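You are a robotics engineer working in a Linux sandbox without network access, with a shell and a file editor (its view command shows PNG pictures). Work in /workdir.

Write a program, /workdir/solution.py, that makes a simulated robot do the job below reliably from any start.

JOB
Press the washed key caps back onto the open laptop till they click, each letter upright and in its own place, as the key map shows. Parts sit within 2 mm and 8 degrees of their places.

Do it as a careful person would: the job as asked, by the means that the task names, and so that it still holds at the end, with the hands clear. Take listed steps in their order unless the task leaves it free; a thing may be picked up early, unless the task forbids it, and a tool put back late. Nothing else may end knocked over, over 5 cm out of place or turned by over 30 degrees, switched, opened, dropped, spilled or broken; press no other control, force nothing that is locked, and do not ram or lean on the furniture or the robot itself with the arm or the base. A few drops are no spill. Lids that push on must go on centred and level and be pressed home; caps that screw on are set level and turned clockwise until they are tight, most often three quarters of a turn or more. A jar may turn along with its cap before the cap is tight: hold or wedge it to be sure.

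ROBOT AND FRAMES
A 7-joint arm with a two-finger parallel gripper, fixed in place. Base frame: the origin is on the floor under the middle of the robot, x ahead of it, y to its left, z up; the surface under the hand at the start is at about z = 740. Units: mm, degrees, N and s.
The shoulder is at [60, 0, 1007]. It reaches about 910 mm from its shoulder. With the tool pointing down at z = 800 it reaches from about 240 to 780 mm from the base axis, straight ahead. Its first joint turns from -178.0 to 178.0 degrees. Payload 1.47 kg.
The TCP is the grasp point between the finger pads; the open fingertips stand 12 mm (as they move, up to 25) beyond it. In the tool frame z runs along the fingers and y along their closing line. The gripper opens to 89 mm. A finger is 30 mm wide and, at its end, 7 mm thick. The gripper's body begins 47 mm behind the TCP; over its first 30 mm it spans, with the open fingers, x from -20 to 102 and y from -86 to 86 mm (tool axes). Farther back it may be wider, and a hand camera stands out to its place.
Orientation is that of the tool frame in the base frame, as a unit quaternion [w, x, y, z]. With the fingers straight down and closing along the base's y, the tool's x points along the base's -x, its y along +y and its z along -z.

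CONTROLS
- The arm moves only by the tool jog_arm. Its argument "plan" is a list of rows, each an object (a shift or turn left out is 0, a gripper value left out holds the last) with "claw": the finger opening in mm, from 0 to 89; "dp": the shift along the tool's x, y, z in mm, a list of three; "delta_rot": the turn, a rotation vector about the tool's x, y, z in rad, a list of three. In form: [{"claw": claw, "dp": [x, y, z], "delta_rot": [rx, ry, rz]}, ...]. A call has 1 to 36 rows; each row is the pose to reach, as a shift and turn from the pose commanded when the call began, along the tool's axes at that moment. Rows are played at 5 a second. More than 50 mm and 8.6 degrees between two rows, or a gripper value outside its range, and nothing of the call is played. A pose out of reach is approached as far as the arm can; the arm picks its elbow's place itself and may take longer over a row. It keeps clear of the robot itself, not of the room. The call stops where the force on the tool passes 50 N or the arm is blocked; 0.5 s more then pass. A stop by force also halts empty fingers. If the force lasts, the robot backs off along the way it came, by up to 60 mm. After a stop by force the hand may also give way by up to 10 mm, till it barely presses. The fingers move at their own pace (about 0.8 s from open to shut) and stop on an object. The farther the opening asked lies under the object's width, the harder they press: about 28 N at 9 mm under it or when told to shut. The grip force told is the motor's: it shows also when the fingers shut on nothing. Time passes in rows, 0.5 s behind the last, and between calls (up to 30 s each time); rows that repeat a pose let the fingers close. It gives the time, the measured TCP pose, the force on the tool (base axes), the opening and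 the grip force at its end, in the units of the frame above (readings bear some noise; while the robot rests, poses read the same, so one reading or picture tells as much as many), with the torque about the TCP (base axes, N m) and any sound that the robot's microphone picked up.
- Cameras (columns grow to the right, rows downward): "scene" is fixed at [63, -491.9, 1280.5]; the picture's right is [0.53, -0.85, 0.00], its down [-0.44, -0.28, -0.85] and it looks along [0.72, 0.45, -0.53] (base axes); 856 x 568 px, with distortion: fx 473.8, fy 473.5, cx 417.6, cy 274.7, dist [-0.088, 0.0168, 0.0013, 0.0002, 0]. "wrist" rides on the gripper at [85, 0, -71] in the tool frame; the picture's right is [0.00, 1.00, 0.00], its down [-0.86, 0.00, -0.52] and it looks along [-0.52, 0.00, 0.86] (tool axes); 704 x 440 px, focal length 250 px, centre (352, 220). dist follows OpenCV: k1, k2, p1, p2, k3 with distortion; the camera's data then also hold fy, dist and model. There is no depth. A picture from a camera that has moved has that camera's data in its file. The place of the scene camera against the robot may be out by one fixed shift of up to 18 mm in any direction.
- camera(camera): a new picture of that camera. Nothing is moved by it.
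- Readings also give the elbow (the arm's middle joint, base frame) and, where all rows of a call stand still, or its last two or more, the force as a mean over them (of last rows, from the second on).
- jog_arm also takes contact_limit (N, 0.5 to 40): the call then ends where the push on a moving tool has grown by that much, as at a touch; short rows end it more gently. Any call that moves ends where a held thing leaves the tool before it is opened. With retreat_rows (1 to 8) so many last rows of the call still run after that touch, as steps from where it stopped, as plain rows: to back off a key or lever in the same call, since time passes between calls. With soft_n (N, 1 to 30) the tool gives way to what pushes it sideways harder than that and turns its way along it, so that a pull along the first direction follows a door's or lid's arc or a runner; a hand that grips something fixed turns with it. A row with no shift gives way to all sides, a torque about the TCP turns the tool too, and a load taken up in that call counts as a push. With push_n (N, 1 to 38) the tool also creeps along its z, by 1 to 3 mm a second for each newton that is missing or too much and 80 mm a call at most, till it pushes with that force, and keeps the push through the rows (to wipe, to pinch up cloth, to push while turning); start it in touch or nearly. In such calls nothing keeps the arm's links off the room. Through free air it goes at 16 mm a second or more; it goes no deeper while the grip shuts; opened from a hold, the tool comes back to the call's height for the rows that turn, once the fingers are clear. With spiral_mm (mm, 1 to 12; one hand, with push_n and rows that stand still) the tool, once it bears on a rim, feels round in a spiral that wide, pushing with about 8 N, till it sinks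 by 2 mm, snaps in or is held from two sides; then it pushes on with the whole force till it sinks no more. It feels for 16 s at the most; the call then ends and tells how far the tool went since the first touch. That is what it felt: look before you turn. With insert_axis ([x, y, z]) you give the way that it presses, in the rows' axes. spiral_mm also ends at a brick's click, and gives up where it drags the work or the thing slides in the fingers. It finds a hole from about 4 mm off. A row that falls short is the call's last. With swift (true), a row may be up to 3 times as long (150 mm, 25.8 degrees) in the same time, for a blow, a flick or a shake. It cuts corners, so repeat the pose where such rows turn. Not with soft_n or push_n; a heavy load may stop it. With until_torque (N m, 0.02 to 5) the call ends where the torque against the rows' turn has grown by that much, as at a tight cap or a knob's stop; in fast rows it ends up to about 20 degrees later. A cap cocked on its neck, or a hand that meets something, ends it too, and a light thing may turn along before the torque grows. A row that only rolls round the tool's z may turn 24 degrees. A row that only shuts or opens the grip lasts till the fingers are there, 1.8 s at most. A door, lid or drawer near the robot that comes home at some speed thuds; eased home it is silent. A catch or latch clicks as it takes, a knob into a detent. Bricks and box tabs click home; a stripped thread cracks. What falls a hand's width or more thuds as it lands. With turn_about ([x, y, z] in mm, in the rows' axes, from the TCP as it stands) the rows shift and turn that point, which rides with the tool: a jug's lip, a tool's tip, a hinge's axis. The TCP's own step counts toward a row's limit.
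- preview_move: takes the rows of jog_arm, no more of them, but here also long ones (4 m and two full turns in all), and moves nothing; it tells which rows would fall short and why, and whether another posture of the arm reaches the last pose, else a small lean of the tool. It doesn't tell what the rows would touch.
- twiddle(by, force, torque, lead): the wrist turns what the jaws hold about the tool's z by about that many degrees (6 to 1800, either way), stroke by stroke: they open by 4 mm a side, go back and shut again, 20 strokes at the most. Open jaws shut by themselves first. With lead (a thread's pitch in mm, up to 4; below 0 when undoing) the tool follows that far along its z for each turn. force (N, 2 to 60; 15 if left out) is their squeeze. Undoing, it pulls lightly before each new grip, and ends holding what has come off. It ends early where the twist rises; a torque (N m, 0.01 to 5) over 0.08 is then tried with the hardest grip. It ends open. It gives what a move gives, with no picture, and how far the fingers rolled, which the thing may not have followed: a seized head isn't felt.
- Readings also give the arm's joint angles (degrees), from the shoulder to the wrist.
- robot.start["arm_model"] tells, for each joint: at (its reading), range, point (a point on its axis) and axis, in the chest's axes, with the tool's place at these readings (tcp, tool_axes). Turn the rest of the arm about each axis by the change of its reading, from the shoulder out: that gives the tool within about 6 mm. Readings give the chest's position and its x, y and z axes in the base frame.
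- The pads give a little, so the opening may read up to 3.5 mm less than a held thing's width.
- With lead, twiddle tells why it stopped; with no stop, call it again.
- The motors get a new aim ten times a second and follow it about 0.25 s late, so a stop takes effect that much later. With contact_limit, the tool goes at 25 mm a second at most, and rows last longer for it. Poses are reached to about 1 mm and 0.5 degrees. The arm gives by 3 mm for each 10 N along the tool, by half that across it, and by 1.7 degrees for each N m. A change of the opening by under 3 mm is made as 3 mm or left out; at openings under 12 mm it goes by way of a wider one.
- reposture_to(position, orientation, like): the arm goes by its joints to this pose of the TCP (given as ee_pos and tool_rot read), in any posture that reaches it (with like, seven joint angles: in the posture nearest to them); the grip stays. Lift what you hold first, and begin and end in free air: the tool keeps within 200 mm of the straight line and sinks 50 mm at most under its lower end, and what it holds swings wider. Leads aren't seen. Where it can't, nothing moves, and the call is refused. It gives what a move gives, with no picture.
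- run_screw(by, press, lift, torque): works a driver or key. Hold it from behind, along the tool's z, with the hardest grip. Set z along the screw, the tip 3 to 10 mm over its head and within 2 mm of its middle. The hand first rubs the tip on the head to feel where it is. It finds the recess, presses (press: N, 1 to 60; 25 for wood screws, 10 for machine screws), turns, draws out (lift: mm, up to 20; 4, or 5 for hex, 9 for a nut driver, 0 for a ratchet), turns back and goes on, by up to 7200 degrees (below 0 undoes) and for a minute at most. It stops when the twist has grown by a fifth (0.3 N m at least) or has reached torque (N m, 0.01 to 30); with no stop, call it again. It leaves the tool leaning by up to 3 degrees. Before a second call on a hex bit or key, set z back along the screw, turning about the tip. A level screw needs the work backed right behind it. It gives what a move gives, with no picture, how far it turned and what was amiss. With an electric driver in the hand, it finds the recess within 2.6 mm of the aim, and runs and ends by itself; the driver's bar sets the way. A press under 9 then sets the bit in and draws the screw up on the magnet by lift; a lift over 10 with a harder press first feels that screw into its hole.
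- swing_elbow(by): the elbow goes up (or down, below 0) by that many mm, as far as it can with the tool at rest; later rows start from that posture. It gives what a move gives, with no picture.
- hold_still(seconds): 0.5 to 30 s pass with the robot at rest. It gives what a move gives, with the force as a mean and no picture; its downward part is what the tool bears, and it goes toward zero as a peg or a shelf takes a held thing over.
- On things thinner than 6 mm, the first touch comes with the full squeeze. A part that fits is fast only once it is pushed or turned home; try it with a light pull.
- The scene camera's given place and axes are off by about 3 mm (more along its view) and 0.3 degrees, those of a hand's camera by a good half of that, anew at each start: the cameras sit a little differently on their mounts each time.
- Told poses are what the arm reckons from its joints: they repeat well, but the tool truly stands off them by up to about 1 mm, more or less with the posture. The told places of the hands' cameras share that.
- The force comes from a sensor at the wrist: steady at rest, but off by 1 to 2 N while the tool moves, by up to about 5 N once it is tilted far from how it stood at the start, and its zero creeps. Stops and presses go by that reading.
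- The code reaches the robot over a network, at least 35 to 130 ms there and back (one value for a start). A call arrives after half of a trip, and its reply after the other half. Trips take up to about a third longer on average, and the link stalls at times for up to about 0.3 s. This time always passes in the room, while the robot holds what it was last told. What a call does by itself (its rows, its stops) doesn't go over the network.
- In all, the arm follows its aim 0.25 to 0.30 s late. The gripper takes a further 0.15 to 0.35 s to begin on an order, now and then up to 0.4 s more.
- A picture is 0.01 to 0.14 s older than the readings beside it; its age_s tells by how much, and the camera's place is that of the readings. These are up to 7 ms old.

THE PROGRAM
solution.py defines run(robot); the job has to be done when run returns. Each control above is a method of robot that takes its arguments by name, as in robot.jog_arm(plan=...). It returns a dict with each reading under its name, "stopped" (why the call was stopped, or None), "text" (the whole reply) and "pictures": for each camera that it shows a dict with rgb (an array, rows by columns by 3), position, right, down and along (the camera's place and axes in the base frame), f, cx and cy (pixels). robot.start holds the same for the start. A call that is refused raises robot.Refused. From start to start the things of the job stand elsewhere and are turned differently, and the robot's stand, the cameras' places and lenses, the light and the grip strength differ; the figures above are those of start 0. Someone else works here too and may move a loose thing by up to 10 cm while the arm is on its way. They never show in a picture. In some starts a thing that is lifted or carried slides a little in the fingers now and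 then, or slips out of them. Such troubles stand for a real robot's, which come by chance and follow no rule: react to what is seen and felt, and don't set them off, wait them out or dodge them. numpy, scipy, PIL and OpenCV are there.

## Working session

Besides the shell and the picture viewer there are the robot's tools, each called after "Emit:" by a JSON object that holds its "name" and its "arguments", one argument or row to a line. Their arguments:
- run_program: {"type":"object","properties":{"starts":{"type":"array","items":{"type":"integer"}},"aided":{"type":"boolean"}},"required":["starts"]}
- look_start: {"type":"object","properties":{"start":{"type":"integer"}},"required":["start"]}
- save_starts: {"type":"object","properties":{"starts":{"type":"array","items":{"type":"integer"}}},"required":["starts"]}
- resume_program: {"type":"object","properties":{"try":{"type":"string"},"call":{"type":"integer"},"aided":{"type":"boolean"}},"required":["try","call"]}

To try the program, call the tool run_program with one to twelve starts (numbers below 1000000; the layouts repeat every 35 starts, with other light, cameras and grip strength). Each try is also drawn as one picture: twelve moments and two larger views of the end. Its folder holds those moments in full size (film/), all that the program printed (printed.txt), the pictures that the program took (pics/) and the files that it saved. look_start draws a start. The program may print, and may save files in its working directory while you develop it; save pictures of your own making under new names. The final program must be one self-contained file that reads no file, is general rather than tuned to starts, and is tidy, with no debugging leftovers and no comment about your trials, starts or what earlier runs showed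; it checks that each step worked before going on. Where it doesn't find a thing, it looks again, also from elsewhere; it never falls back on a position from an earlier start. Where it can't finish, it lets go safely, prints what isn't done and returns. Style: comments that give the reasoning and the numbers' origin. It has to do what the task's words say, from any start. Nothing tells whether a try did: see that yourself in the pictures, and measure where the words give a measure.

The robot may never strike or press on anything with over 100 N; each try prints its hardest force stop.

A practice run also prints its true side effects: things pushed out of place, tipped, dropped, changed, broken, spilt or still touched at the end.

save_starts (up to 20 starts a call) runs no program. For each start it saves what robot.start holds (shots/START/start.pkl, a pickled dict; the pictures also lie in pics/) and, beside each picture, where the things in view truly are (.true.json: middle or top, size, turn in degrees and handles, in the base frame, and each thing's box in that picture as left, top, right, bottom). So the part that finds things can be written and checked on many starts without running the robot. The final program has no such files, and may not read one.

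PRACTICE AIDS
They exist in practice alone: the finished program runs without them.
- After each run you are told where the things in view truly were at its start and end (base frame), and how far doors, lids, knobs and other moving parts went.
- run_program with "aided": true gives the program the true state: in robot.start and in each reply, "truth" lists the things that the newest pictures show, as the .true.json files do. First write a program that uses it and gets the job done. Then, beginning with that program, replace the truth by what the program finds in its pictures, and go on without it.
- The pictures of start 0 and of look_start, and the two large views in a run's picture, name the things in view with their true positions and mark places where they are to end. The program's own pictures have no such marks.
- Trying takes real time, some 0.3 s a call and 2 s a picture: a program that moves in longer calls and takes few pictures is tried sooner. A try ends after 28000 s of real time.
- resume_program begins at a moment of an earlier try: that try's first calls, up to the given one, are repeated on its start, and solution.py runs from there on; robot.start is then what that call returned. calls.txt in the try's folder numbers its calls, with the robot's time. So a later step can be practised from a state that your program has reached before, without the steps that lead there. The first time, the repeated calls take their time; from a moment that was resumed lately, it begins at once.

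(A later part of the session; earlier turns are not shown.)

```bash
cd /workdir; ls; ls dev; wc -l dev/core.py; cat dev/core.py
```

```text
dev
out
pics
runs
shots
solution.py
start0
__pycache__
core.py
kin.py
lib.py
mont.py
t1.py
t2.py
t3.py
t3b.py
t4.py
t5.py
t6.py
t7.py
vis.py
707 dev/core.py
"""Put the washed key caps back on the laptop, using the hand camera alone."""
import math
from typing import NamedTuple

import cv2
import numpy as np
from scipy.ndimage import maximum_filter
from scipy.optimize import least_squares
from scipy.spatial.transform import Rotation

UP = np.array([0.0, 0.0, 1.0])

# ---- The laptop, in its own frame: origin on the cross of Q's seat, x toward the screen, y left.
PITCH = 19.0
SEATS = {letter: np.array([-PITCH * row, -PITCH * (column + stagger), 0.0])
         for row, (letters, stagger) in enumerate((("QWERT", 0), ("ASDFG", 0.25), ("ZXCVB", 0.75)))
         for column, letter in enumerate(letters)}
LETTERS = list(SEATS)
MIDDLE = SEATS["D"]
KEY_TOP = 2.0
LOOSE_TOP = 3.2
PALM_REST = np.array([-100.0, 10.0, -4.5])
SEAT_OVER_TABLE = 21.0
TABLE = 740.0
PEG_TOP = -0.7

# ---- The hand
TIP = 24.5
HALF_FINGER = 15.0
GRIP_DEPTH = 3.3
CAP = 16.0
OPEN, PINCH, LET_GO = 24.0, 12.0, 22.0
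CARRY = 15.0

GLYPHS = {
    "Q": (1.6, -2.3, 6.2, "0,2.6 -0.1,4.3 -1.1,5.2 -3,5.8 -4.6,4.5 -5.1,2.8 -4.6,1.1 -3.7,0.4 -2,-0.2 -0.2,1.2 0.2,3.1 / -2.1,-1 -1.2,-1.9 -0.4,-1.6"),
    "W": (1.4, -1.1, 5.3, "-5.3,5.2 -3.6,-2 -1.8,5.8 0.1,-1.9 1.6,5.1"),
    "E": (1.9, -2.2, 6.4, "0.7,5.6 -4.4,5.7 -4.4,-1.5 0.8,-1.4 / -4.5,2.1 0.2,2.2"),
    "R": (1.9, -2.2, 6.1, "-4.5,-2.2 -4.6,5.4 -0.7,5.3 0.7,4.4 0.8,2.9 -0.7,1.5 -4.7,1.8 / -1.2,1.5 1.1,-2.1"),
    "T": (2, -2.2, 6.3, "-5.4,5.7 0.2,5.8 / -2.6,5.8 -2.6,-2.1"),
    "A": (1.8, -2, 6.3, "-5.4,-1.8 -2.3,6.8 0.8,-1.8 / -4.3,0.9 -0.4,0.8"),
    "S": (1.8, -2.2, 6.2, "0,4.6 -1.6,5.7 -3.5,5.7 -4.9,4.2 -4.5,2.8 0,1.4 0.3,-0.2 -1.2,-1.7 -3.7,-1.4 -5.1,-0.3"),
    "D": (1.9, -1.9, 6.2, "-4.4,-1.3 -4.4,5.7 -1.4,5.6 0.5,4.3 1.1,2.2 0.4,0 -1.5,-1.3 -4.5,-1.3"),
    "F": (1.9, -2.5, 6.1, "0,5.4 -4.7,5.5 -4.6,-2.5 / -4.8,1.4 -0.2,1.5"),
    "G": (1.7, -1.9, 5.9, "0.4,4.1 -1.5,5.4 -3.8,4.7 -4.9,3.4 -4.9,0.7 -3.9,-0.7 -1.6,-1.5 0.7,-0.4 0.8,1.5 -1.2,1.6"),
    "Z": (1.7, -1.9, 6.6, "-4.6,5.8 0.3,5.8 -5.1,-1.1 0.5,-1.1"),
    "X": (1.9, -2.4, 6.3, "-5.2,5.8 0.4,-1.9 / 0.2,5.9 -5.5,-2"),
    "C": (2, -2.6, 7.2, "0.7,3.9 -0.7,4.9 -2.8,5 -4.3,4.1 -5,2.4 -4.8,-0.1 -3.6,-1.4 -1.3,-2.1 0.8,-0.5"),
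    "V": (1.9, -2, 6.5, "-5.4,6.2 -2.4,-2.3 0.6,6.6"),
    "B": (1.9, -1.8, 6.6, "-4.7,-1.1 -4.8,5.9 -1.4,5.9 0.2,5 0.4,4.2 -0.7,2.6 0.8,1.1 0.6,-0.1 -1.1,-1.1 -4.8,-0.9 / -4.8,2.6 -2.2,2.5"),
}


class Trouble(Exception):
    """A step did not work out; the caller looks again and retries."""


def wrap(angle):
    return (angle + 180.0) % 360.0 - 180.0


def turn(axis, angle):
    return Rotation.from_euler(axis, angle, degrees=True).as_matrix()


class Frame(NamedTuple):
    """A level frame: x points along the heading yaw (a letter's 'up'), y to its left."""
    origin: np.ndarray
    yaw: float

    def at(self, local):
        return self.origin + np.asarray(local, float) @ turn("z", self.yaw).T

    def local(self, point):
        return (point - self.origin) @ turn("z", self.yaw)

    def moved(self, local, yaw=0.0):
        return Frame(self.at(local), self.yaw + yaw)


class Pose(NamedTuple):
    """A pose of the tool."""
    tcp: np.ndarray
    yaw: float
    lean: float

    @property
    def axes(self):
        return turn("z", self.yaw) @ turn("y", -self.lean) @ np.diag([-1.0, 1.0, -1.0])

    def at(self, local):
        return self.tcp + np.asarray(local, float) @ self.axes.T

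    def shifted(self, by):
        return self._replace(tcp=self.tcp + by)

    def toward(self, other, share):
        return Pose(*(a + (b - a) * share for a, b in zip(self, other)))

    @property
    def low_edge(self):
        return self.at([HALF_FINGER * np.sign(self.lean), 0, TIP])

    def with_edge_at(self, height):
        return self.shifted((height - self.low_edge[2]) * UP)


def pose_for(local, point, yaw, lean):
    """The pose that brings a point of the tool frame to a point of the base frame."""
    return Pose(point - Pose(np.zeros(3), yaw, lean).at(local), yaw, lean)


def tool_axes(reading):
    w, x, y, z = reading["tool_rot"]
    return Rotation.from_quat([x, y, z, w]).as_matrix()


# ---------------------------------------------------------------------------------- pictures
class View:
    def __init__(self, picture, reading, mount):
        self.picture, self.reading = picture, reading
        self.tcp, self.tool = np.array(reading["ee_pos"], float), tool_axes(reading)
        self.told_axes = np.column_stack([picture[k] for k in ("right", "down", "along")])
        self.lens = np.array([[picture["f"], 0, picture["cx"] - 0.5],
                              [0, picture["f"], picture["cy"] - 0.5], [0, 0, 1]])
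        rgb = picture["rgb"].astype(np.float32)
        self.grey = rgb.mean(2)
        self.red = rgb[..., 0] - rgb[..., 1]
        self.light = 2 * rgb.max(2) - rgb.min(2)
        self.remount(mount)

    def remount(self, mount):
        self.position = self.tcp + self.tool @ mount[:3]
        self.matrix = self.lens @ (self.told_axes @ Rotation.from_rotvec(mount[3:]).as_matrix()).T

    def project(self, points):
        p = (points - self.position) @ self.matrix.T
        return p[..., :2] / p[..., 2:]

    def along_ray(self, point, height):
        ray = point - self.position
        return self.position + ray * (height - self.position[2]) / ray[2]

    def flatten(self, image, frame, half, scale):
        size = int(round(2 * half * scale))
        edge = (size - 1) / 2 / scale
        corner = frame.at([edge, edge, 0])
        forward, left, _ = turn("z", frame.yaw).T
        warp = self.matrix @ np.column_stack([-left / scale, -forward / scale, corner - self.position])
        return cv2.warpPerspective(image, warp, (size, size),
                                   flags=cv2.INTER_CUBIC | cv2.WARP_INVERSE_MAP)


def plane_grid(half, scale):
    size = int(round(2 * half * scale))
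    ticks = ((size - 1) / 2 - np.arange(size)) / scale
    return np.meshgrid(ticks, ticks, indexing="ij")


def draw(shape, half, scale, blur):
    """Template of shape(x, y), drawn finely, blurred by blur mm and sampled at scale px/mm."""
    fine = shape(*plane_grid(half, 4 * scale)).astype(np.float32)
    fine = cv2.GaussianBlur(fine, (0, 0), 4 * scale * blur, borderType=cv2.BORDER_REPLICATE)
    return cv2.resize(fine, None, fx=0.25, fy=0.25, interpolation=cv2.INTER_AREA)


def box(x, y, half_x, half_y):
    return (abs(x) < half_x) & (abs(y) < half_y)


def glyph_shape(letter):
    width, bottom, top, strokes = GLYPHS[letter]

    def shape(x, y):
        at = -y + 1j * x
        ink = np.zeros(x.shape, bool)
        for stroke in strokes.split("/"):
            points = [complex(*map(float, pair.split(","))) for pair in stroke.split()]
                ink |= abs(at - a - np.clip(((at - a) / (b - a)).real, 0, 1) * (b - a)) < width / 2
        return ink & (x > bottom) & (x < top)
    return shape


def cross_shape(x, y):
    return box(x, y, 2.4, 0.6) | box(x, y, 0.6, 2.4)


def around_seats(shape):
    return lambda x, y: sum(shape(x - dx, y - dy) for dx, dy, _ in (s - MIDDLE for s in SEATS.values()))


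def keyboard_shape(x, y):
    seats = around_seats(lambda x, y: box(x, y, 6.5, 6.5))(x, y)
    return seats + 0.4 * ((x < -49) | (x > 49))


def board_shape(x, y):
    pegs = box((x + 20) % 40 - 20, (y + 19) % 38 - 19, 9, 9) & box(x, y, 100, 57)
    return box(x, y, 102, 60) & ~pegs


FINE, COARSE = 3.0, 0.4
LETTER_PICTURES = {letter: [draw(glyph_shape(letter), 7, FINE, blur) for blur in (0.35, 0.75)]
                   for letter in LETTERS}
CROSS_PICTURE = draw(cross_shape, 4, FINE, 0.5)
CROSSES_PICTURE = draw(around_seats(cross_shape), 56, 1.0, 1.2)
KEYBOARD_PICTURE = draw(keyboard_shape, 75, COARSE, 2.0)
BOARD_PICTURE = draw(board_shape, 115, COARSE, 2.5)
GLYPH_MIDDLE = np.array([2.1, 2.2, 0.0])


def vertex(values, i):
    """Offset of a sampled peak from its highest sample i."""
    if not 0 < i < len(values) - 1:
        return 0.0
    a, b, c = values[i - 1:i + 2]
    return 0.5 * (a - c) / min(a - 2 * b + c, -1e-9)


def match(view, image, templates, scale, guess, reach, turns=(0.0,)):
    """Best (correlation, frame) of the templates within reach mm of guess, at the given turns."""
    found = []
    for angle in turns:
        frame = guess._replace(yaw=guess.yaw + angle)
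        flat = view.flatten(image, frame, len(templates[0]) / scale / 2 + reach, scale)
        scores = max((cv2.matchTemplate(flat, t, cv2.TM_CCOEFF_NORMED) for t in templates), key=np.max)
        row, column = np.unravel_index(scores.argmax(), scores.shape)
        peak = np.array([row + vertex(scores[:, column], row), column + vertex(scores[row], column)])
        x, y = ((len(scores) - 1) / 2 - peak) / scale
        found.append((float(scores.max()), frame.moved([x, y, 0])))
    best = int(np.argmax([score for score, _ in found]))
    score, frame = found[best]
    if len(turns) > 2:
        frame = frame._replace(yaw=frame.yaw + vertex([s for s, _ in found], best) * (turns[1] - turns[0]))
    return score, frame


def match_letter(view, letter, guess, reach, turns=(0.0,)):
    return match(view, view.light, LETTER_PICTURES[letter], FINE, guess, reach, turns)


def match_cross(view, guess, reach):
    return match(view, view.red, [CROSS_PICTURE], FINE, guess, reach)


def glyph_spots(view, centre, half):
    """Places that look like a light mark on a dark ground, strongest first."""
    frame = Frame(centre, 0.0)
    flat = view.flatten(view.light, frame, half, 1.0)
    ground = cv2.morphologyEx(flat, cv2.MORPH_OPEN, cv2.getStructuringElement(cv2.MORPH_ELLIPSE, (11, 11)))
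    ink = cv2.GaussianBlur((flat - ground) / (np.maximum(ground, 0) + 40), (0, 0), 2.5)
    peaks = (ink == maximum_filter(ink, 9)) & (ink > 0.15)
    x, y = plane_grid(half, 1.0)
    order = np.argsort(-ink[peaks])
    return frame.at(np.column_stack([x[peaks], y[peaks], 0 * x[peaks]])[order])


def read_cap(view, spot):
    """(correlation, letter, frame) of the cap whose letter lies at spot."""
    bank = np.array([t.ravel() - t.mean() for letter in LETTERS for t in LETTER_PICTURES[letter]])
    bank /= np.linalg.norm(bank, axis=1, keepdims=True)
    shape = LETTER_PICTURES[LETTERS[0]][0].shape
    rough = {}
    for yaw in np.arange(0.0, 360.0, 10.0):
        frame = Frame(spot, yaw).moved(-GLYPH_MIDDLE)
        flat = view.flatten(view.light, frame, 9, FINE)
        windows = np.lib.stride_tricks.sliding_window_view(flat, shape)[::2, ::2].reshape(-1, bank.shape[1])
        windows = windows - windows.mean(1, keepdims=True)
        scores = (windows @ bank.T) / (np.linalg.norm(windows, axis=1, keepdims=True) + 1e-6)
        for letter, score in zip(LETTERS, scores.max(0).reshape(len(LETTERS), -1).max(1)):
            if score > rough.get(letter, (-2,))[0]:
                rough[letter] = score, frame
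    fits = []
    for letter in sorted(rough, key=lambda k: -rough[k][0])[:3]:
        score, frame = match_letter(view, letter, rough[letter][1], 3, np.arange(-9.0, 10, 3))
        fits.append((score, letter, frame))
    return max(fits, key=lambda fit: fit[0])


def triangulate(views, points):
    """The point nearest to the rays from the views through the points, and how far they miss it."""
    rays = [(p - v.position) / np.linalg.norm(p - v.position) for v, p in zip(views, points)]
    across = [np.eye(3) - np.outer(r, r) for r in rays]
    point = np.linalg.solve(sum(across), sum(a @ v.position for a, v in zip(across, views)))
    return point, max(np.linalg.norm(a @ (point - v.position)) for a, v in zip(across, views))


# --------------------------------------------------------------------------------------- arm
class Arm:
    def __init__(self, robot):
        self.robot = robot
        self.reading = start = robot.start
        self.shoulder = (np.array(start["chest position"])
                         + np.array(start["arm_model"]["point"][0]) @ np.array(start["chest axes"]))
        self.mount = np.r_[(start["pictures"]["wrist"]["position"] - start["ee_pos"]) @ tool_axes(start),
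                           np.zeros(3)]
        self.snaps = 0
        self.adopt_reading()

    def bearing(self, point):
        x, y, _ = point - self.shoulder
        return math.degrees(math.atan2(y, x))

    def adopt_reading(self):
        axes, tcp = tool_axes(self.reading), np.array(self.reading["ee_pos"], float)
        yaw = math.degrees(math.atan2(-axes[0, 1], axes[1, 1]))
        natural = self.bearing(tcp) - 180 - self.reading["joint angles"][6]
        self.pose = Pose(tcp, natural + wrap(yaw - natural), math.degrees(math.asin(-axes[2, 0])))
        self.axes = axes

    @property
    def measured(self):
        return self.pose._replace(tcp=np.array(self.reading["ee_pos"], float))

    def stretch(self, pose):
        flange = pose.at([0, 0, -247.0]) - self.shoulder
        along = flange @ pose.axes[:, 2]
        return math.hypot(along, math.sqrt(flange @ flange - along ** 2) - 76.0) / 649.0

    def roll(self, pose):
        return self.bearing(pose.at([0, 0, -150.0])) - 180 - pose.yaw

    def row(self, pose):
        return {"dp": ((pose.tcp - self.pose.tcp) @ self.axes).tolist(),
                "delta_rot": Rotation.from_matrix(self.axes.T @ pose.axes).as_rotvec().tolist()}

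    def steps(self, route, step, angle=8.0):
        poses, last = [], self.pose
        for goal in route:
            count = max(1, math.ceil(np.linalg.norm(goal.tcp - last.tcp) / step),
                        math.ceil(math.hypot(goal.yaw - last.yaw, goal.lean - last.lean) / angle))
            poses += [last.toward(goal, (i + 1) / count) for i in range(count)]
            last = goal
        return poses

    def reaches(self, route):
        plan = [self.row(p) for p in self.steps(route, 1000.0, 120.0)]
        try:
            return "fall short" not in self.robot.preview_move(plan=plan)["text"]
        except self.robot.Refused:
            return False

    def note(self, reading):
        self.reading = reading
        self.snaps += any(word in str(reading.get("heard", "")) for word in ("snap", "click"))

    def move(self, *route, step=45.0, claw=None, linger=0, touch=None):
        poses = self.steps(route, step)
        poses += poses[-1:] * linger
        for first in range(0, len(poses), 36):
            part, begin = poses[first:first + 36], self.pose
            plan = [self.row(p) | ({} if claw is None else {"claw": claw}) for p in part]
            self.note(self.robot.jog_arm(plan=plan, **({"contact_limit": touch} if touch else {})))
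            stopped = self.reading["stopped"]
            if stopped and touch and "as was asked" in stopped:
                way = part[-1].tcp - begin.tcp
                self.pose = begin.toward(part[-1], (self.measured.tcp - begin.tcp) @ way / (way @ way))
                self.axes = self.pose.axes
< truncated lines 383-456 >
...= raised(begin), raised(goal)
        if not all(self.is_clear(p) and self.arm.stretch(p) < 0.985
                   for p in (first.toward(last, share) for share in np.linspace(0.05, 0.95, 19))):
            route = [first, drawn_back(first), drawn_back(last), last, goal]
        else:
            route = [first, last, goal]
        return [p for p, before in zip(route, [begin] + route)
                if p is goal or np.linalg.norm(p.tcp - before.tcp) + abs(p.yaw - before.yaw) > 0.5]

    def travel(self, goal, **options):
        self.arm.move(*self.route(self.arm.pose, goal), **options)

    def go_to_any(self, poses, opening=OPEN, **options):
        """poses: (extra cost, pose)"""
        ways = [(cost + self.effort(self.arm.pose, p), p) for cost, pose in poses
                for p in (pose._replace(yaw=wrap(pose.yaw) + n) for n in (-720, -360, 0, 360))
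                if self.can_take(p, opening)]
        for _, pose in sorted(ways, key=lambda way: way[0])[:12]:
            if self.arm.reaches(self.route(self.arm.pose, pose)):
                return self.travel(pose, **options)
        raise Trouble("no posture reaches the place")

    def look_down_on(self, point, yaws, height=140.0):
        poses = []
        for yaw in yaws:
            for lean in (-25.0, -12.0, 0.0):
                for back in (0.0, 30.0, 60.0):
                    over = Frame(point + height * UP, self.arm.bearing(point)).at([-back, 0, 0])
                    eye = Frame(over, yaw).at([15.0, 0, 0])
                    poses.append((5 * (lean + 25) + 4 * back, pose_for(self.arm.mount[:3], eye, yaw, lean)))
        self.go_to_any(poses, opening=89.0, claw=89.0)
        return self.arm.look()

    # ---- the laptop
    def overviews(self):
        arm = self.arm
        yield View(arm.robot.start["pictures"]["wrist"], arm.robot.start, arm.mount)
        first = arm.bearing(arm.pose.tcp)
        for bearing in (first, first - 30, first - 60, first + 30):
            high = Frame(arm.shoulder, bearing).at([400.0, 0, TABLE + 340 - arm.shoulder[2]])
            goal = Pose(high, bearing + (-45 if arm.roll(arm.pose) < 0 else -315), -10.0)
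            arm.move(arm.pose.shifted(max(0.0, high[2] - arm.pose.tcp[2]) * UP), goal, claw=0.0)
            yield arm.look()

    def crosses(self, view, guess):
        _, middle = match(view, view.red, [CROSSES_PICTURE], 1.0, guess.moved(MIDDLE), 30, np.arange(-9.0, 10, 1.5))
        laptop = middle.moved(-MIDDLE)
        fits = {k: match_cross(view, laptop.moved(s), 5) for k, s in SEATS.items()}
        return laptop, {k: view.project(frame.origin) for k, (score, frame) in fits.items() if score > 0.7}

    def fit_laptop(self, sightings):
        arm, told = self.arm, self.arm.mount

        def errors(p):
            laptop, mount, out = Frame(p[:3], p[3]), told + p[4:10], []
            for (view, pixels), slip in zip(sightings, p[10:].reshape(-1, 3)):
                view.remount(mount)
                seats = laptop.at([SEATS[k] for k in pixels]) + slip
                out.append((view.project(seats) - list(pixels.values())).ravel() / 0.15)
            return np.concatenate(out + [p[4:7] / 1.5, p[7:10] / 0.003, p[10:] / 0.2])
        first = np.r_[self.laptop.origin, self.laptop.yaw, np.zeros(6 + 3 * len(sightings))]
        fit = least_squares(errors, first, loss="soft_l1", x_scale="jac")
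        print("DBG fit", fit.x[:10].round(3), fit.x[10:].round(2), np.sqrt(np.mean(fit.fun ** 2)).round(2))
        return Frame(fit.x[:3], fit.x[3]), told + fit.x[4:10]

    def find_laptop(self):
        arm = self.arm
        for view in self.overviews():
            below = Frame(np.r_[view.tcp[:2], TABLE + SEAT_OVER_TABLE], arm.bearing(view.tcp))
            score, middle = match(view, view.grey, [KEYBOARD_PICTURE], COARSE, below.moved([150, 0, 0]),
                                  650, np.arange(-180.0, 180, 4))
            print("DBG keyboard", score, middle)
            if score < 0.6:
                continue
            if abs(wrap(middle.yaw - arm.bearing(middle.origin))) > 90:
                middle = middle._replace(yaw=middle.yaw + 180)
            self.laptop = middle._replace(yaw=wrap(middle.yaw)).moved(-MIDDLE)
            view = self.look_down_on(middle.origin, [self.laptop.yaw + a for a in (90, 180, 270)], 170.0)
            self.laptop, pixels = self.crosses(view, self.laptop)
            print("DBG crosses", len(pixels))
            if len(pixels) >= 12:
                self.laptop, _ = self.fit_laptop([(view, pixels)])
                return
        raise Trouble("the keyboard's bare seats are not to be seen")

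    def calibrate(self):
        arm, sightings = self.arm, []
        sides = (90, 180, 270) if arm.roll(arm.pose) > 0 else (270, 180, 90)
        for side in sides:
            yaw = self.laptop.yaw + side
            over = Frame(self.laptop.at(MIDDLE + [-25, 0, 25]), yaw).at([45, 0, 0])
            self.go_to_any([(0, pose_for([0, 0, TIP], over, yaw, 0.0))], opening=89.0, claw=89.0)
            view = arm.look()
            sightings.append((view, self.crosses(view, self.laptop)[1]))
        print("DBG seen", [len(p) for _, p in sightings])
        if min(len(pixels) for _, pixels in sightings) < 8:
            raise Trouble("too few seats seen to measure the keyboard")
        self.laptop, arm.mount = self.fit_laptop(sightings)

        over = pose_for([0, 0, TIP], self.laptop.at(PALM_REST + 7 * UP), arm.pose.yaw, 0.0)
        self.travel(over, claw=CAP)
        error = self.feel(14.0) - self.laptop.at(PALM_REST)[2]
        print("DBG touch error", error)
        arm.mount[2] -= error
        self.laptop = self.laptop.moved(error * UP)

    def feel(self, depth):
        """Height of what lies under the fingertips."""
        arm = self.arm
        if not arm.move(arm.pose.shifted(-depth * UP), step=0.7, touch=2.0):
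            raise Trouble("nothing felt under the fingers")
        arm.move(arm.pose.shifted(-1.0 * UP), linger=1)
        print("DBG feel", arm.reading["wrist_force"], arm.measured.low_edge)
        return arm.measured.low_edge[2]

    def laptop_in(self, view):
        """The laptop's frame as this view has it."""
        shifts = []
        for letter in LETTERS:
            if letter in self.done:
                guess = self.seat(letter, KEY_TOP)
                score, frame = match_letter(view, letter, guess, 3)
            else:
                guess = self.seat(letter)
                score, frame = match_cross(view, guess, 3)
            if score > 0.8:
                shifts.append(frame.origin - guess.origin)
        print("DBG marks", len(shifts), np.median(shifts, 0).round(2) if shifts else None, np.std(shifts, 0).round(2) if shifts else None)
        shift = np.median(shifts, 0) if len(shifts) >= 2 else np.zeros(3)
        return Frame(self.laptop.origin + shift, self.laptop.yaw)

    # ---- the caps
    def find_board(self):
        beside = self.laptop.at([-30, 170, PEG_TOP])
        view = self.look_down_on(beside, [self.laptop.yaw + 180], 260.0)
        score, self.board = match(view, view.grey, [BOARD_PICTURE], COARSE, Frame(beside - 8 * UP, 0.0),
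                                  300, np.arange(-90.0, 90, 4))
        self.board = self.board.moved(8 * UP)
        print("DBG board", score, self.board)

    def survey(self, point, yaw):
        """Read the caps round a point and measure them from two sides."""
        across = turn("z", yaw)[:, 1]
        one, two = (self.look_down_on(point + side * 25 * across, [yaw, yaw + 180]) for side in (-1, 1))
        found = {}
        for first, second in ((one, two), (two, one)):
            for spot in glyph_spots(first, point, 150):
                x, y, _ = self.laptop.local(spot)
                if -70 < x < 32 and y < 40:
                    continue
                score, letter, frame = read_cap(first, spot)
                if score < 0.8 or score < found.get(letter, (0,))[0]:
                    continue
                again, other = max((match_letter(second, letter, frame._replace(origin=first.along_ray(frame.origin, z)), 2)
                                    for z in point[2] + np.arange(-18, 14, 4)), key=lambda fit: fit[0])
                top, miss = triangulate([first, second], [frame.origin, other.origin])
                if again > 0.8 and miss < 1.0:
                    found[letter] = score, Frame(top, frame.yaw)
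        for letter, (score, frame) in found.items():
            print("DBG cap", letter, round(score, 3), frame.origin.round(1), round(wrap(frame.yaw), 1))
            self.caps[letter] = frame
        pegs = [f.origin[2] - self.laptop.origin[2] for _, f in found.values()]
        print("DBG peg level", np.median(pegs) if pegs else None)

    def find_cap(self, letter):
        if letter not in self.caps:
            self.find_board()
            self.survey(self.board.origin, self.board.yaw)
        if letter not in self.caps:
            raise Trouble("cap not found")
        return self.caps[letter]

    def plan_grasp(self, letter, cap):
        ways, seat = [], self.seat(letter)
        for lean in (0.0, 8.0, -8.0, 12.0, -12.0, 15.0, -15.0):
            hold = np.array([(HALF_FINGER - CAP / 2) * np.sign(lean), 0, TIP - GRIP_DEPTH / math.cos(math.radians(lean))])
            for side in (0, 90, 180, 270):
                picks, places = ([p for p in (pose_for(hold, frame.origin, wrap(frame.yaw + side) + n, lean) for n in (-720, -360, 0, 360))
                                  if self.can_take(p)] for frame in (cap, seat.moved(6 * UP)))
                ways += [(12 * abs(lean) + 0.5 * self.effort(self.arm.pose, a) + self.effort(a, b), Grasp(a, b, hold))
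                         for a in picks for b in places]
        for _, grasp in sorted(ways, key=lambda way: way[0])[:12]:
            if self.arm.reaches(self.route(self.arm.pose, grasp.pick) + self.route(grasp.pick, grasp.place)):
                return grasp
        raise Trouble("no grasp reaches both the cap and its seat")

    def pick(self, letter):
        arm, cap = self.arm, self.find_cap(letter)
        grasp = self.plan_grasp(letter, cap)
        print("DBG grasp", letter, round(grasp.pick.yaw), round(grasp.place.yaw), grasp.pick.lean, round(arm.stretch(grasp.pick), 3), round(arm.stretch(grasp.place), 3))
        self.travel(grasp.pick.with_edge_at(cap.origin[2] + 7), claw=OPEN)
        view = arm.look()
        score, seen = match_letter(view, letter, cap, 4, np.arange(-8.0, 9, 4))
        print("DBG hover", round(score, 3), cap.local(seen.origin).round(2), round(seen.yaw - cap.yaw, 1), arm.reading["joint angles"])
        del self.caps[letter]
        if score < 0.8 or np.linalg.norm(seen.origin - cap.origin) > 2.5:
            self.caps.clear()
            raise Trouble("the cap is not where it was")
        goal = grasp.pick.shifted(seen.origin - cap.origin)
        arm.aim(goal.with_edge_at(cap.origin[2] + 2), tolerance=0.8)
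        if arm.move(arm.pose.shifted((goal.tcp[2] - arm.measured.tcp[2]) * UP), step=2.0, touch=4.0, linger=1):
            raise Trouble("the fingers met something beside the cap")
        width = arm.grip(PINCH)
        hold = (seen.origin - arm.measured.tcp) @ arm.axes
        print("DBG grip", width, arm.reading["gripper_force"], hold.round(2), arm.reading["wrist_force"])
        arm.move(arm.pose.shifted(6 * UP), step=3.0)
        if abs(arm.reading["width"] - CAP) > 2:
            raise Trouble("the cap is not in the fingers")
        return grasp._replace(hold=hold * [1, 0, 1])

    def place(self, letter, grasp):
        arm = self.arm
        floor = self.laptop.origin[2] + KEY_TOP + 0.9
        self.travel(grasp.place.with_edge_at(floor + 7), step=30.0)
        view = arm.look()
        expected = Frame(arm.measured.at(grasp.hold), self.laptop.yaw)
        score, cap = match_letter(view, letter, expected, 5, np.arange(-8.0, 9, 4))
        print("DBG held", round(score, 3), ((cap.origin - expected.origin) @ arm.axes).round(2), round(cap.yaw - expected.yaw, 1), arm.reading["width"], arm.reading["joint angles"])
        if score < 0.75 or abs(arm.reading["width"] - CAP) > 2:
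            raise Trouble("the cap has left the fingers")
        laptop = self.laptop_in(view)
        goal = arm.measured.shifted((laptop.at(SEATS[letter]) - cap.origin) * [1, 1, 0])
        arm.aim(goal.with_edge_at(floor + 3.5))
        touched = arm.move(arm.pose.shifted((floor - arm.measured.low_edge[2]) * UP), step=1.0, touch=3.0, linger=1)
        print("DBG set", touched, (arm.measured.tcp - goal.with_edge_at(floor).tcp).round(2), arm.reading["wrist_force"])
        arm.grip(LET_GO)
        arm.move(arm.pose.shifted(12 * UP), step=6.0)

    def seated(self, letter, view, height):
        seat = self.laptop_in(view).moved(SEATS[letter] + height * UP)
        score, cap = match_letter(view, letter, seat, 4, np.arange(-12.0, 13, 4))
        print("DBG seated", letter, round(score, 3), seat.local(cap.origin).round(2), round(cap.yaw - seat.yaw, 1))
        return score > 0.75 and np.linalg.norm(cap.origin - seat.origin) < 1.8

    def press(self, letter):
        arm, over = self.arm, self.seat(letter, LOOSE_TOP + 9).origin
        self.go_to_any([(0, pose_for([HALF_FINGER * np.sign(lean), 0, TIP], over, arm.pose.yaw + a, lean))
                        for lean in (15.0, -15.0) for a in (0, 30, -30, 60, -60, 90, -90)], claw=0.0, linger=1)
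        arm.move(arm.pose.shifted(over - arm.measured.low_edge - 6.5 * UP), step=4.0)
        snaps = arm.snaps
        for force in (9.0, 16.0, 26.0):
            top = arm.pose
            arm.move(top.shifted(-(6 + force) * UP), step=0.9, touch=force)
            print("DBG press", force, arm.snaps - snaps, self.seat(letter).local(arm.measured.low_edge).round(2), arm.reading["wrist_force"], arm.reading.get("heard"))
            arm.move(top)
            if arm.snaps > snaps:
                return
        raise Trouble("the cap did not click")

    def fit(self, letter):
        self.place(letter, self.pick(letter))
        if not self.seated(letter, self.arm.look(), LOOSE_TOP):
            raise Trouble("the cap does not lie on its seat")
        self.press(letter)
        self.done.add(letter)

    def run(self):
        self.find_laptop()
        self.calibrate()
        for _ in range(3):
            for letter in LETTERS:
                if letter not in self.done:
                    try:
                        self.fit(letter)
                    except Trouble as trouble:
                        print(f"{letter}: {trouble}")
                        self.arm.grip(OPEN)
                        self.arm.move(self.arm.pose.shifted(20 * UP))
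        view = self.look_down_on(self.laptop.at(MIDDLE), [self.laptop.yaw + a for a in (90, 180, 270)], 130.0)
        good = [k for k in LETTERS if self.seated(k, view, KEY_TOP) and k in self.done]
        print("done:", "".join(good), len(good))


def run(robot):
    Job(robot).run()
```

```bash
cd /workdir; cat dev/t7.py; cat dev/vis.py; cat solution.py; cat dev/lib.py
```

```text
import sys,time; sys.path.insert(0,'dev')
t=time.time()
from core import *
print('import',time.time()-t)
import pickle
class R: pass
for s in range(35):
    r=R(); r.start=pickle.load(open(f'shots/{s}/start.pkl','rb')); j=Job(r); arm=j.arm
    view=next(j.overviews()); t=time.time()
    below = Frame(np.r_[view.tcp[:2], TABLE + SEAT_OVER_TABLE], arm.bearing(view.tcp))
    score, middle = match(view, view.grey, [KEYBOARD_PICTURE], COARSE, below.moved([150, 0, 0]),650, np.arange(-180.0, 180, 4))
    lap=middle.moved(-MIDDLE)
    sb,b= match(view, view.grey, [BOARD_PICTURE], COARSE, Frame(lap.at([-30,170,-8]), 0.0),300, np.arange(-90.0, 90, 4))
    print(s,'%.2f'%score,lap.at([19,-99.75,0]).round(),round(wrap(lap.yaw),1),'| %.2f'%sb,b.origin.round(),round(b.yaw),'rel',lap.local(b.origin).round(),'yaw',round(arm.pose.yaw),round(time.time()-t,1))
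import cv2,numpy as np,pickle
def load(p):
    d=pickle.load(open(p,'rb')); return d['pictures'].get('wrist',d['pictures'].get('scene')),d.get('arm')
def proj(c,P):
    d=np.asarray(P,float)-c['position']; z=d@c['along']
    return np.stack([c['cx']+c['f']*(d@c['right'])/z,c['cy']+c['f']*(d@c['down'])/z],-1)
def ray(c,uv):
    uv=np.asarray(uv,float)
    return c['along']+(uv[...,:1]-c['cx'])/c['f']*c['right']+(uv[...,1:]-c['cy'])/c['f']*c['down']
def onz(c,uv,z):
    r=ray(c,uv); return c['position']+r*((z-c['position'][2])/r[...,2:])
def rect(c,ctr,z,half,s,yaw=0):
    n=[int(2*h*s) for h in half]
    u,v=np.meshgrid((np.arange(n[0])+.5)/s-half[0],(np.arange(n[1])+.5)/s-half[1])
    a=np.radians(yaw); fw=np.array([np.cos(a),np.sin(a)]); rt=np.array([np.sin(a),-np.cos(a)])
    XY=np.array(ctr)+u[...,None]*rt-v[...,None]*fw
    P=np.dstack([XY,np.full(u.shape,z)]); m=proj(c,P).astype(np.float32)
    return cv2.remap(c['rgb'],m[...,0],m[...,1],cv2.INTER_CUBIC)
import sys; sys.path.insert(0,'/workdir/dev')
from lib import *
def run(robot):
    a=Arm2(robot)
    def pv(*poses):
        rows=[dict(dp=(a.R.T@(np.array(p,float)-a.p)).tolist(),delta_rot=Rot.from_matrix(a.R.T@R).as_rotvec().tolist()) for p,R in poses]
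        o=robot.preview_move(plan=rows); print('PV',[p for p,R in poses],{k:v for k,v in o.items() if k!='pictures'})
    pv(([600,0,900],tool(0)),([800,0,790],tool(0)))
    pv(([600,0,900],tool(0)),([800,0,790],tool(0,12)))
    pv(([600,0,900],tool(0)),([800,0,790],tool(-8,12)))
    pv(([600,0,900],tool(0)),([800,0,790],tool(8,12)))
    pv(([600,0,900],tool(0)),([800,0,790],tool(15,12)),([730,-250,790],tool(0,12)))
    pv(([600,0,900],tool(0)),([600,0,900],tool(-170)),([600,0,900],tool(-340)),([730,-250,790],tool(0,12)))
    o=robot.reposture_to(position=[600,0,900],orientation=[0,0,1,0],like=[-60,-30,50,100,20,80,150]); print(o['text'])
    o=robot.reposture_to(position=[600,0,900],orientation=[0,0,1,0],like=[60,-30,-50,100,-20,80,-150]); print(o['text'])
    o=robot.swing_elbow(by=100); print(o['text'])
    o=robot.swing_elbow(by=-50); print(o['text'])
    a.p=np.array([600,0,900.]); a.R=tool(0)
    # calibration views, settled
    n=0
    for p,R in [([640,-220,830],tool(-10,-20)),([640,-220,810],tool(-30,-10)),([620,-220,800],tool(-45,0)),([610,-250,800],tool(-90,0)),([610,-270,820],tool(-90,-25)),([610,-210,800],tool(-90,15)),([590,-220,830],tool(-180,0)),([560,-220,830],tool(-180,20)),([610,-190,800],tool(-270,0)),([610,-170,820],tool(-270,-25)),([640,-220,800],tool(-360,0)),([640,-220,850],tool(-360,0))]:
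        a.go(p,R); a.wait(); a.pic('k%d'%n); n+=1
    a.go([560,0,850],tool(20,0)); a.wait(); a.pic('b0')
    a.go([600,20,820],tool(30,-25)); a.wait(); a.pic('b1')
    a.go([550,50,800],tool(103,-20)); a.wait(); a.pic('b2')
    a.go([500,0,820],tool(193,-25)); a.wait(); a.pic('b3')
    a.go([560,-30,800],tool(283,-20)); a.wait(); a.pic('b4')
    a.go([520,-30,800],tool(283,-20)); a.wait(); a.pic('b5')
    a.go([610,-20,800],tool(283,-20)); a.wait(); a.pic('b6')
import numpy as np, pickle, math
from scipy.spatial.transform import Rotation as Rot
def q2R(q): return Rot.from_quat([q[1],q[2],q[3],q[0]]).as_matrix()
DOWN=np.diag([-1.,1,-1])
def tool(yaw,pitch=0,roll=0):
    # pitch>0: fingers point forward (away from camera side)
    return Rot.from_euler('z',yaw,degrees=True).as_matrix()@Rot.from_euler('y',-pitch,degrees=True).as_matrix()@Rot.from_euler('x',roll,degrees=True).as_matrix()@DOWN
class Arm:
    def __init__(s,robot):
        s.r=robot; s.last=robot.start; s.p=np.array(robot.start['ee_pos'],float); s.R=q2R(robot.start['tool_rot']); s.log=[]
    def rows(s,p,R,step=40,ang=8):
        dp=s.R.T@(np.array(p,float)-s.p); rv=Rot.from_matrix(s.R.T@R).as_rotvec()
        n=max(1,math.ceil(np.linalg.norm(dp)/step),math.ceil(np.degrees(np.linalg.norm(rv))/ang))
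        return [dict(dp=(dp*i/n).tolist(),delta_rot=(rv*i/n).tolist()) for i in range(1,n+1)]
    def go(s,p,R=None,claw=None,step=40,hold=1,**k):
        R=s.R if R is None else R
        rows=s.rows(p,R,step); rows+= [dict(rows[-1]) for _ in range(hold)]
        if claw is not None:
            for r in rows: r['claw']=claw
        o=s.r.jog_arm(plan=rows,**k); s.last=o
        s.p=np.array(p,float); s.R=R
        print('go',np.round(p,1),'->',o['text'].replace('\n',' | '))
        if o['stopped']:
            s.p=np.array(o['ee_pos'],float); s.R=q2R(o['tool_rot'])
        return o
    def pic(s,name,cam='wrist'):
        o=s.r.camera(camera=cam)
        pickle.dump(dict(o,arm=s.last),open(name+'.pkl','wb'))
        return o

def brief(o):
    t=[l for l in o['text'].split('\n') if not l.startswith(('chest','elbow','joints allow','moment','tool_rot'))]
    return ' | '.join(t)
class Arm2(Arm):
    def go(s,p,R=None,claw=None,step=40,hold=1,quiet=False,**k):
        R=s.R if R is None else R
        rows=s.rows(p,R,step); rows+= [dict(rows[-1]) for _ in range(hold)]
        if claw is not None:
            for r in rows: r['claw']=claw
        o=s.r.jog_arm(plan=rows,**k); s.last=o
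        s.p=np.array(p,float); s.R=R
        if not quiet: print('go',np.round(p,1),'->',brief(o))
        if o['stopped'] or 'out of reach' in o['text']:
            s.p=np.array(o['ee_pos'],float); s.R=q2R(o['tool_rot'])
        return o
    def wait(s,t=0.5):
        o=s.r.hold_still(seconds=t); s.last=o; print('   wait',brief(o)); return o
    def fine(s,p,R=None,n=2):
        o=s.go(p,R,hold=2)
        for i in range(n):
            e=np.array(p)-o['ee_pos']
            if np.linalg.norm(e)<0.2: break
            o=s.go(s.p+e,hold=2)
        return o
```

```bash
cd /workdir; sed -n 300,400p dev/core.py
```

```text
    def bearing(self, point):
        x, y, _ = point - self.shoulder
        return math.degrees(math.atan2(y, x))

    def adopt_reading(self):
        axes, tcp = tool_axes(self.reading), np.array(self.reading["ee_pos"], float)
        yaw = math.degrees(math.atan2(-axes[0, 1], axes[1, 1]))
        natural = self.bearing(tcp) - 180 - self.reading["joint angles"][6]
        self.pose = Pose(tcp, natural + wrap(yaw - natural), math.degrees(math.asin(-axes[2, 0])))
        self.axes = axes

    @property
    def measured(self):
        return self.pose._replace(tcp=np.array(self.reading["ee_pos"], float))

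    def stretch(self, pose):
        flange = pose.at([0, 0, -247.0]) - self.shoulder
        along = flange @ pose.axes[:, 2]
        return math.hypot(along, math.sqrt(flange @ flange - along ** 2) - 76.0) / 649.0

    def roll(self, pose):
        return self.bearing(pose.at([0, 0, -150.0])) - 180 - pose.yaw

    def row(self, pose):
        return {"dp": ((pose.tcp - self.pose.tcp) @ self.axes).tolist(),
                "delta_rot": Rotation.from_matrix(self.axes.T @ pose.axes).as_rotvec().tolist()}

    def steps(self, route, step, angle=8.0):
        poses, last = [], self.pose
        for goal in route:
            count = max(1, math.ceil(np.linalg.norm(goal.tcp - last.tcp) / step),
                        math.ceil(math.hypot(goal.yaw - last.yaw, goal.lean - last.lean) / angle))
            poses += [last.toward(goal, (i + 1) / count) for i in range(count)]
            last = goal
        return poses

    def reaches(self, route):
        plan = [self.row(p) for p in self.steps(route, 1000.0, 120.0)]
        try:
            return "fall short" not in self.robot.preview_move(plan=plan)["text"]
        except self.robot.Refused:
            return False

    def note(self, reading):
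        self.reading = reading
        self.snaps += any(word in str(reading.get("heard", "")) for word in ("snap", "click"))

    def move(self, *route, step=45.0, claw=None, linger=0, touch=None):
        poses = self.steps(route, step)
        poses += poses[-1:] * linger
        for first in range(0, len(poses), 36):
            part, begin = poses[first:first + 36], self.pose
            plan = [self.row(p) | ({} if claw is None else {"claw": claw}) for p in part]
            self.note(self.robot.jog_arm(plan=plan, **({"contact_limit": touch} if touch else {})))
            stopped = self.reading["stopped"]
            if stopped and touch and "as was asked" in stopped:
                way = part[-1].tcp - begin.tcp
                self.pose = begin.toward(part[-1], (self.measured.tcp - begin.tcp) @ way / (way @ way))
                self.axes = self.pose.axes
                return True
            if stopped or "out of reach" in self.reading["text"]:
                text = self.reading["text"]
                self.adopt_reading()
                raise Trouble(f"the arm stopped short ({stopped or 'out of reach'})")
            self.pose, self.axes = part[-1], part[-1].axes
        return False

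    def settle(self):
        self.note(self.robot.hold_still(seconds=0.5))

    def grip(self, opening):
        self.move(self.pose, claw=opening, linger=2)
        return self.reading["width"]

    def aim(self, goal, tolerance=0.5):
        """Go to goal, then take out what the arm misses it by."""
        self.move(goal.shifted(self.pose.tcp - self.measured.tcp), step=4.0, linger=1)
        for _ in range(2):
            miss = goal.tcp - self.measured.tcp
            if np.linalg.norm(miss) < tolerance:
                break
            self.move(self.pose.shifted(miss), linger=1)

    def look(self):
        self.settle()
        return View(self.robot.camera(camera="wrist")["pictures"]["wrist"], self.reading, self.mount)


# --------------------------------------------------------------------------------------- job
class Grasp(NamedTuple):
    pick: Pose
    place: Pose
    hold: np.ndarray


class Job:
    def __init__(self, robot):
        self.arm = Arm(robot)
        self.laptop = None
        self.board = None
```

View /workdir/start0/pics/000_wrist.png

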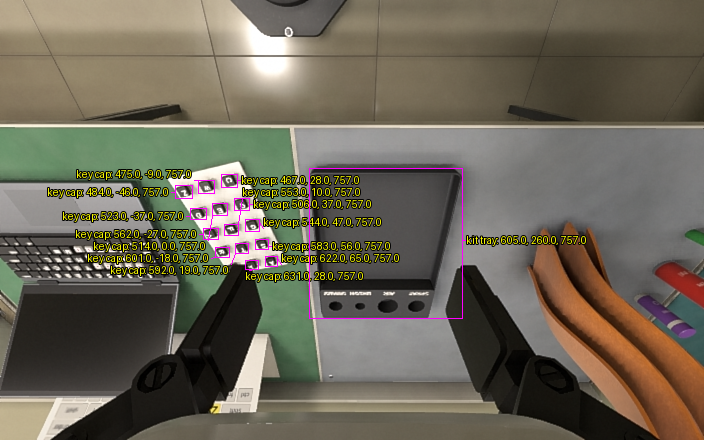

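View /workdir/start0/pics/000_scene.png

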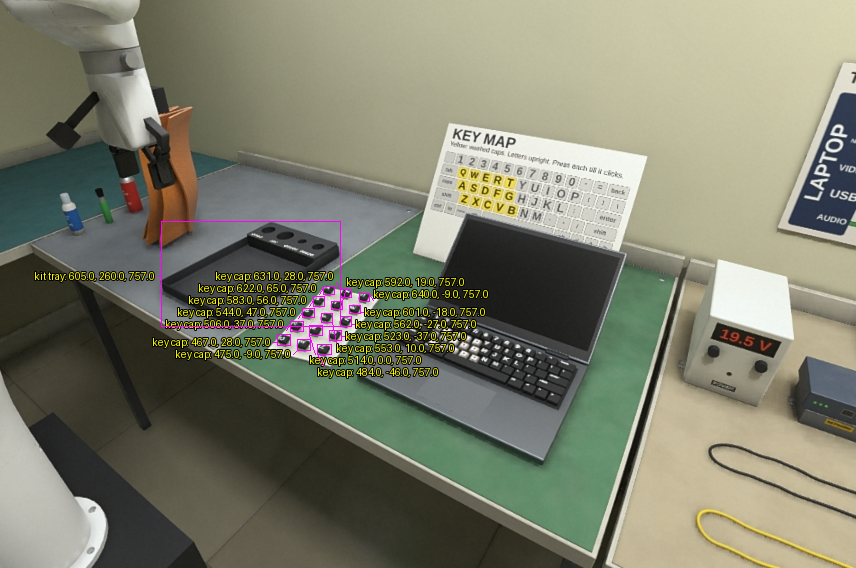

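```bash
cd /workdir; sed -n 396,462p dev/core.py; ls runs; ls runs/007_start0 | head -50
```

```text
class Job:
    def __init__(self, robot):
        self.arm = Arm(robot)
        self.laptop = None
        self.board = None
        self.caps = {}
        self.done = set()

    def seat(self, letter, height=0.0):
        return self.laptop.moved(SEATS[letter] + height * UP)

    # ---- moving among the things
    def is_clear(self, pose, opening=OPEN):
        half = 42 + opening / 2
        outline = [[x, side * y, z] for side in (-1, -0.5, 0, 0.5, 1) for x, y, z in (
            (15, opening / 2 + 10, TIP), (-15, opening / 2 + 10, TIP), (20, half, -47), (-20, half, -47),
            (102, 30, -47), (110, 30, -77), (60, 30, -77), (-75, 30, -90), (-40, half, -90))]
        x, y, z = self.laptop.local(pose.at(outline)).T
        in_screen = (y < 55) & (y > -260) & (x > 40) & (z < np.minimum((x - 45) * 0.88, 132) + 6)
        in_map = (x > 215 + 0.35 * (z + 20)) & (z < 260)
        return not (in_screen | in_map).any()

    def can_take(self, pose, opening=OPEN):
        return (self.arm.stretch(pose) < 0.982 and abs(self.arm.roll(pose)) < 195
                and self.is_clear(pose, opening))

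    def effort(self, begin, pose):
        return (abs(pose.yaw - begin.yaw) + 4 * max(0.0, abs(self.arm.roll(pose)) - 150)
                + 8000 * max(0.0, self.arm.stretch(pose) - 0.955))

    def route(self, begin, goal):
        def raised(pose):
            return pose.with_edge_at(max(pose.low_edge[2], self.laptop.origin[2] + CARRY))

        def drawn_back(pose):
            beyond = max(0.0, self.laptop.local(pose.low_edge)[0])
            return pose.shifted(-beyond * turn("z", self.laptop.yaw)[:, 0])
        first, last = raised(begin), raised(goal)
        if not all(self.is_clear(p) and self.arm.stretch(p) < 0.985
                   for p in (first.toward(last, share) for share in np.linspace(0.05, 0.95, 19))):
            route = [first, drawn_back(first), drawn_back(last), last, goal]
        else:
            route = [first, last, goal]
        return [p for p, before in zip(route, [begin] + route)
                if p is goal or np.linalg.norm(p.tcp - before.tcp) + abs(p.yaw - before.yaw) > 0.5]

    def travel(self, goal, **options):
        self.arm.move(*self.route(self.arm.pose, goal), **options)

    def go_to_any(self, poses, opening=OPEN, **options):
        """poses: (extra cost, pose)"""
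        ways = [(cost + self.effort(self.arm.pose, p), p) for cost, pose in poses
                for p in (pose._replace(yaw=wrap(pose.yaw) + n) for n in (-720, -360, 0, 360))
                if self.can_take(p, opening)]
        for _, pose in sorted(ways, key=lambda way: way[0])[:12]:
            if self.arm.reaches(self.route(self.arm.pose, pose)):
                return self.travel(pose, **options)
        raise Trouble("no posture reaches the place")

    def look_down_on(self, point, yaws, height=140.0):
        poses = []
        for yaw in yaws:
            for lean in (-25.0, -12.0, 0.0):
                for back in (0.0, 30.0, 60.0):
                    over = Frame(point + height * UP, self.arm.bearing(point)).at([-back, 0, 0])
                    eye = Frame(over, yaw).at([15.0, 0, 0])
                    poses.append((5 * (lean + 25) + 4 * back, pose_for(self.arm.mount[:3], eye, yaw, lean)))
002_start1
004_start0
005_start0
006_start0
007_start0
b0.pkl
b1.pkl
b2.pkl
b3.pkl
b4.pkl
b5.pkl
b6.pkl
calls.txt
film
film.png
k0.pkl
k1.pkl
k10.pkl
k11.pkl
k2.pkl
k3.pkl
k4.pkl
k5.pkl
k6.pkl
k7.pkl
k8.pkl
k9.pkl
pics
printed.txt
solution.py
```

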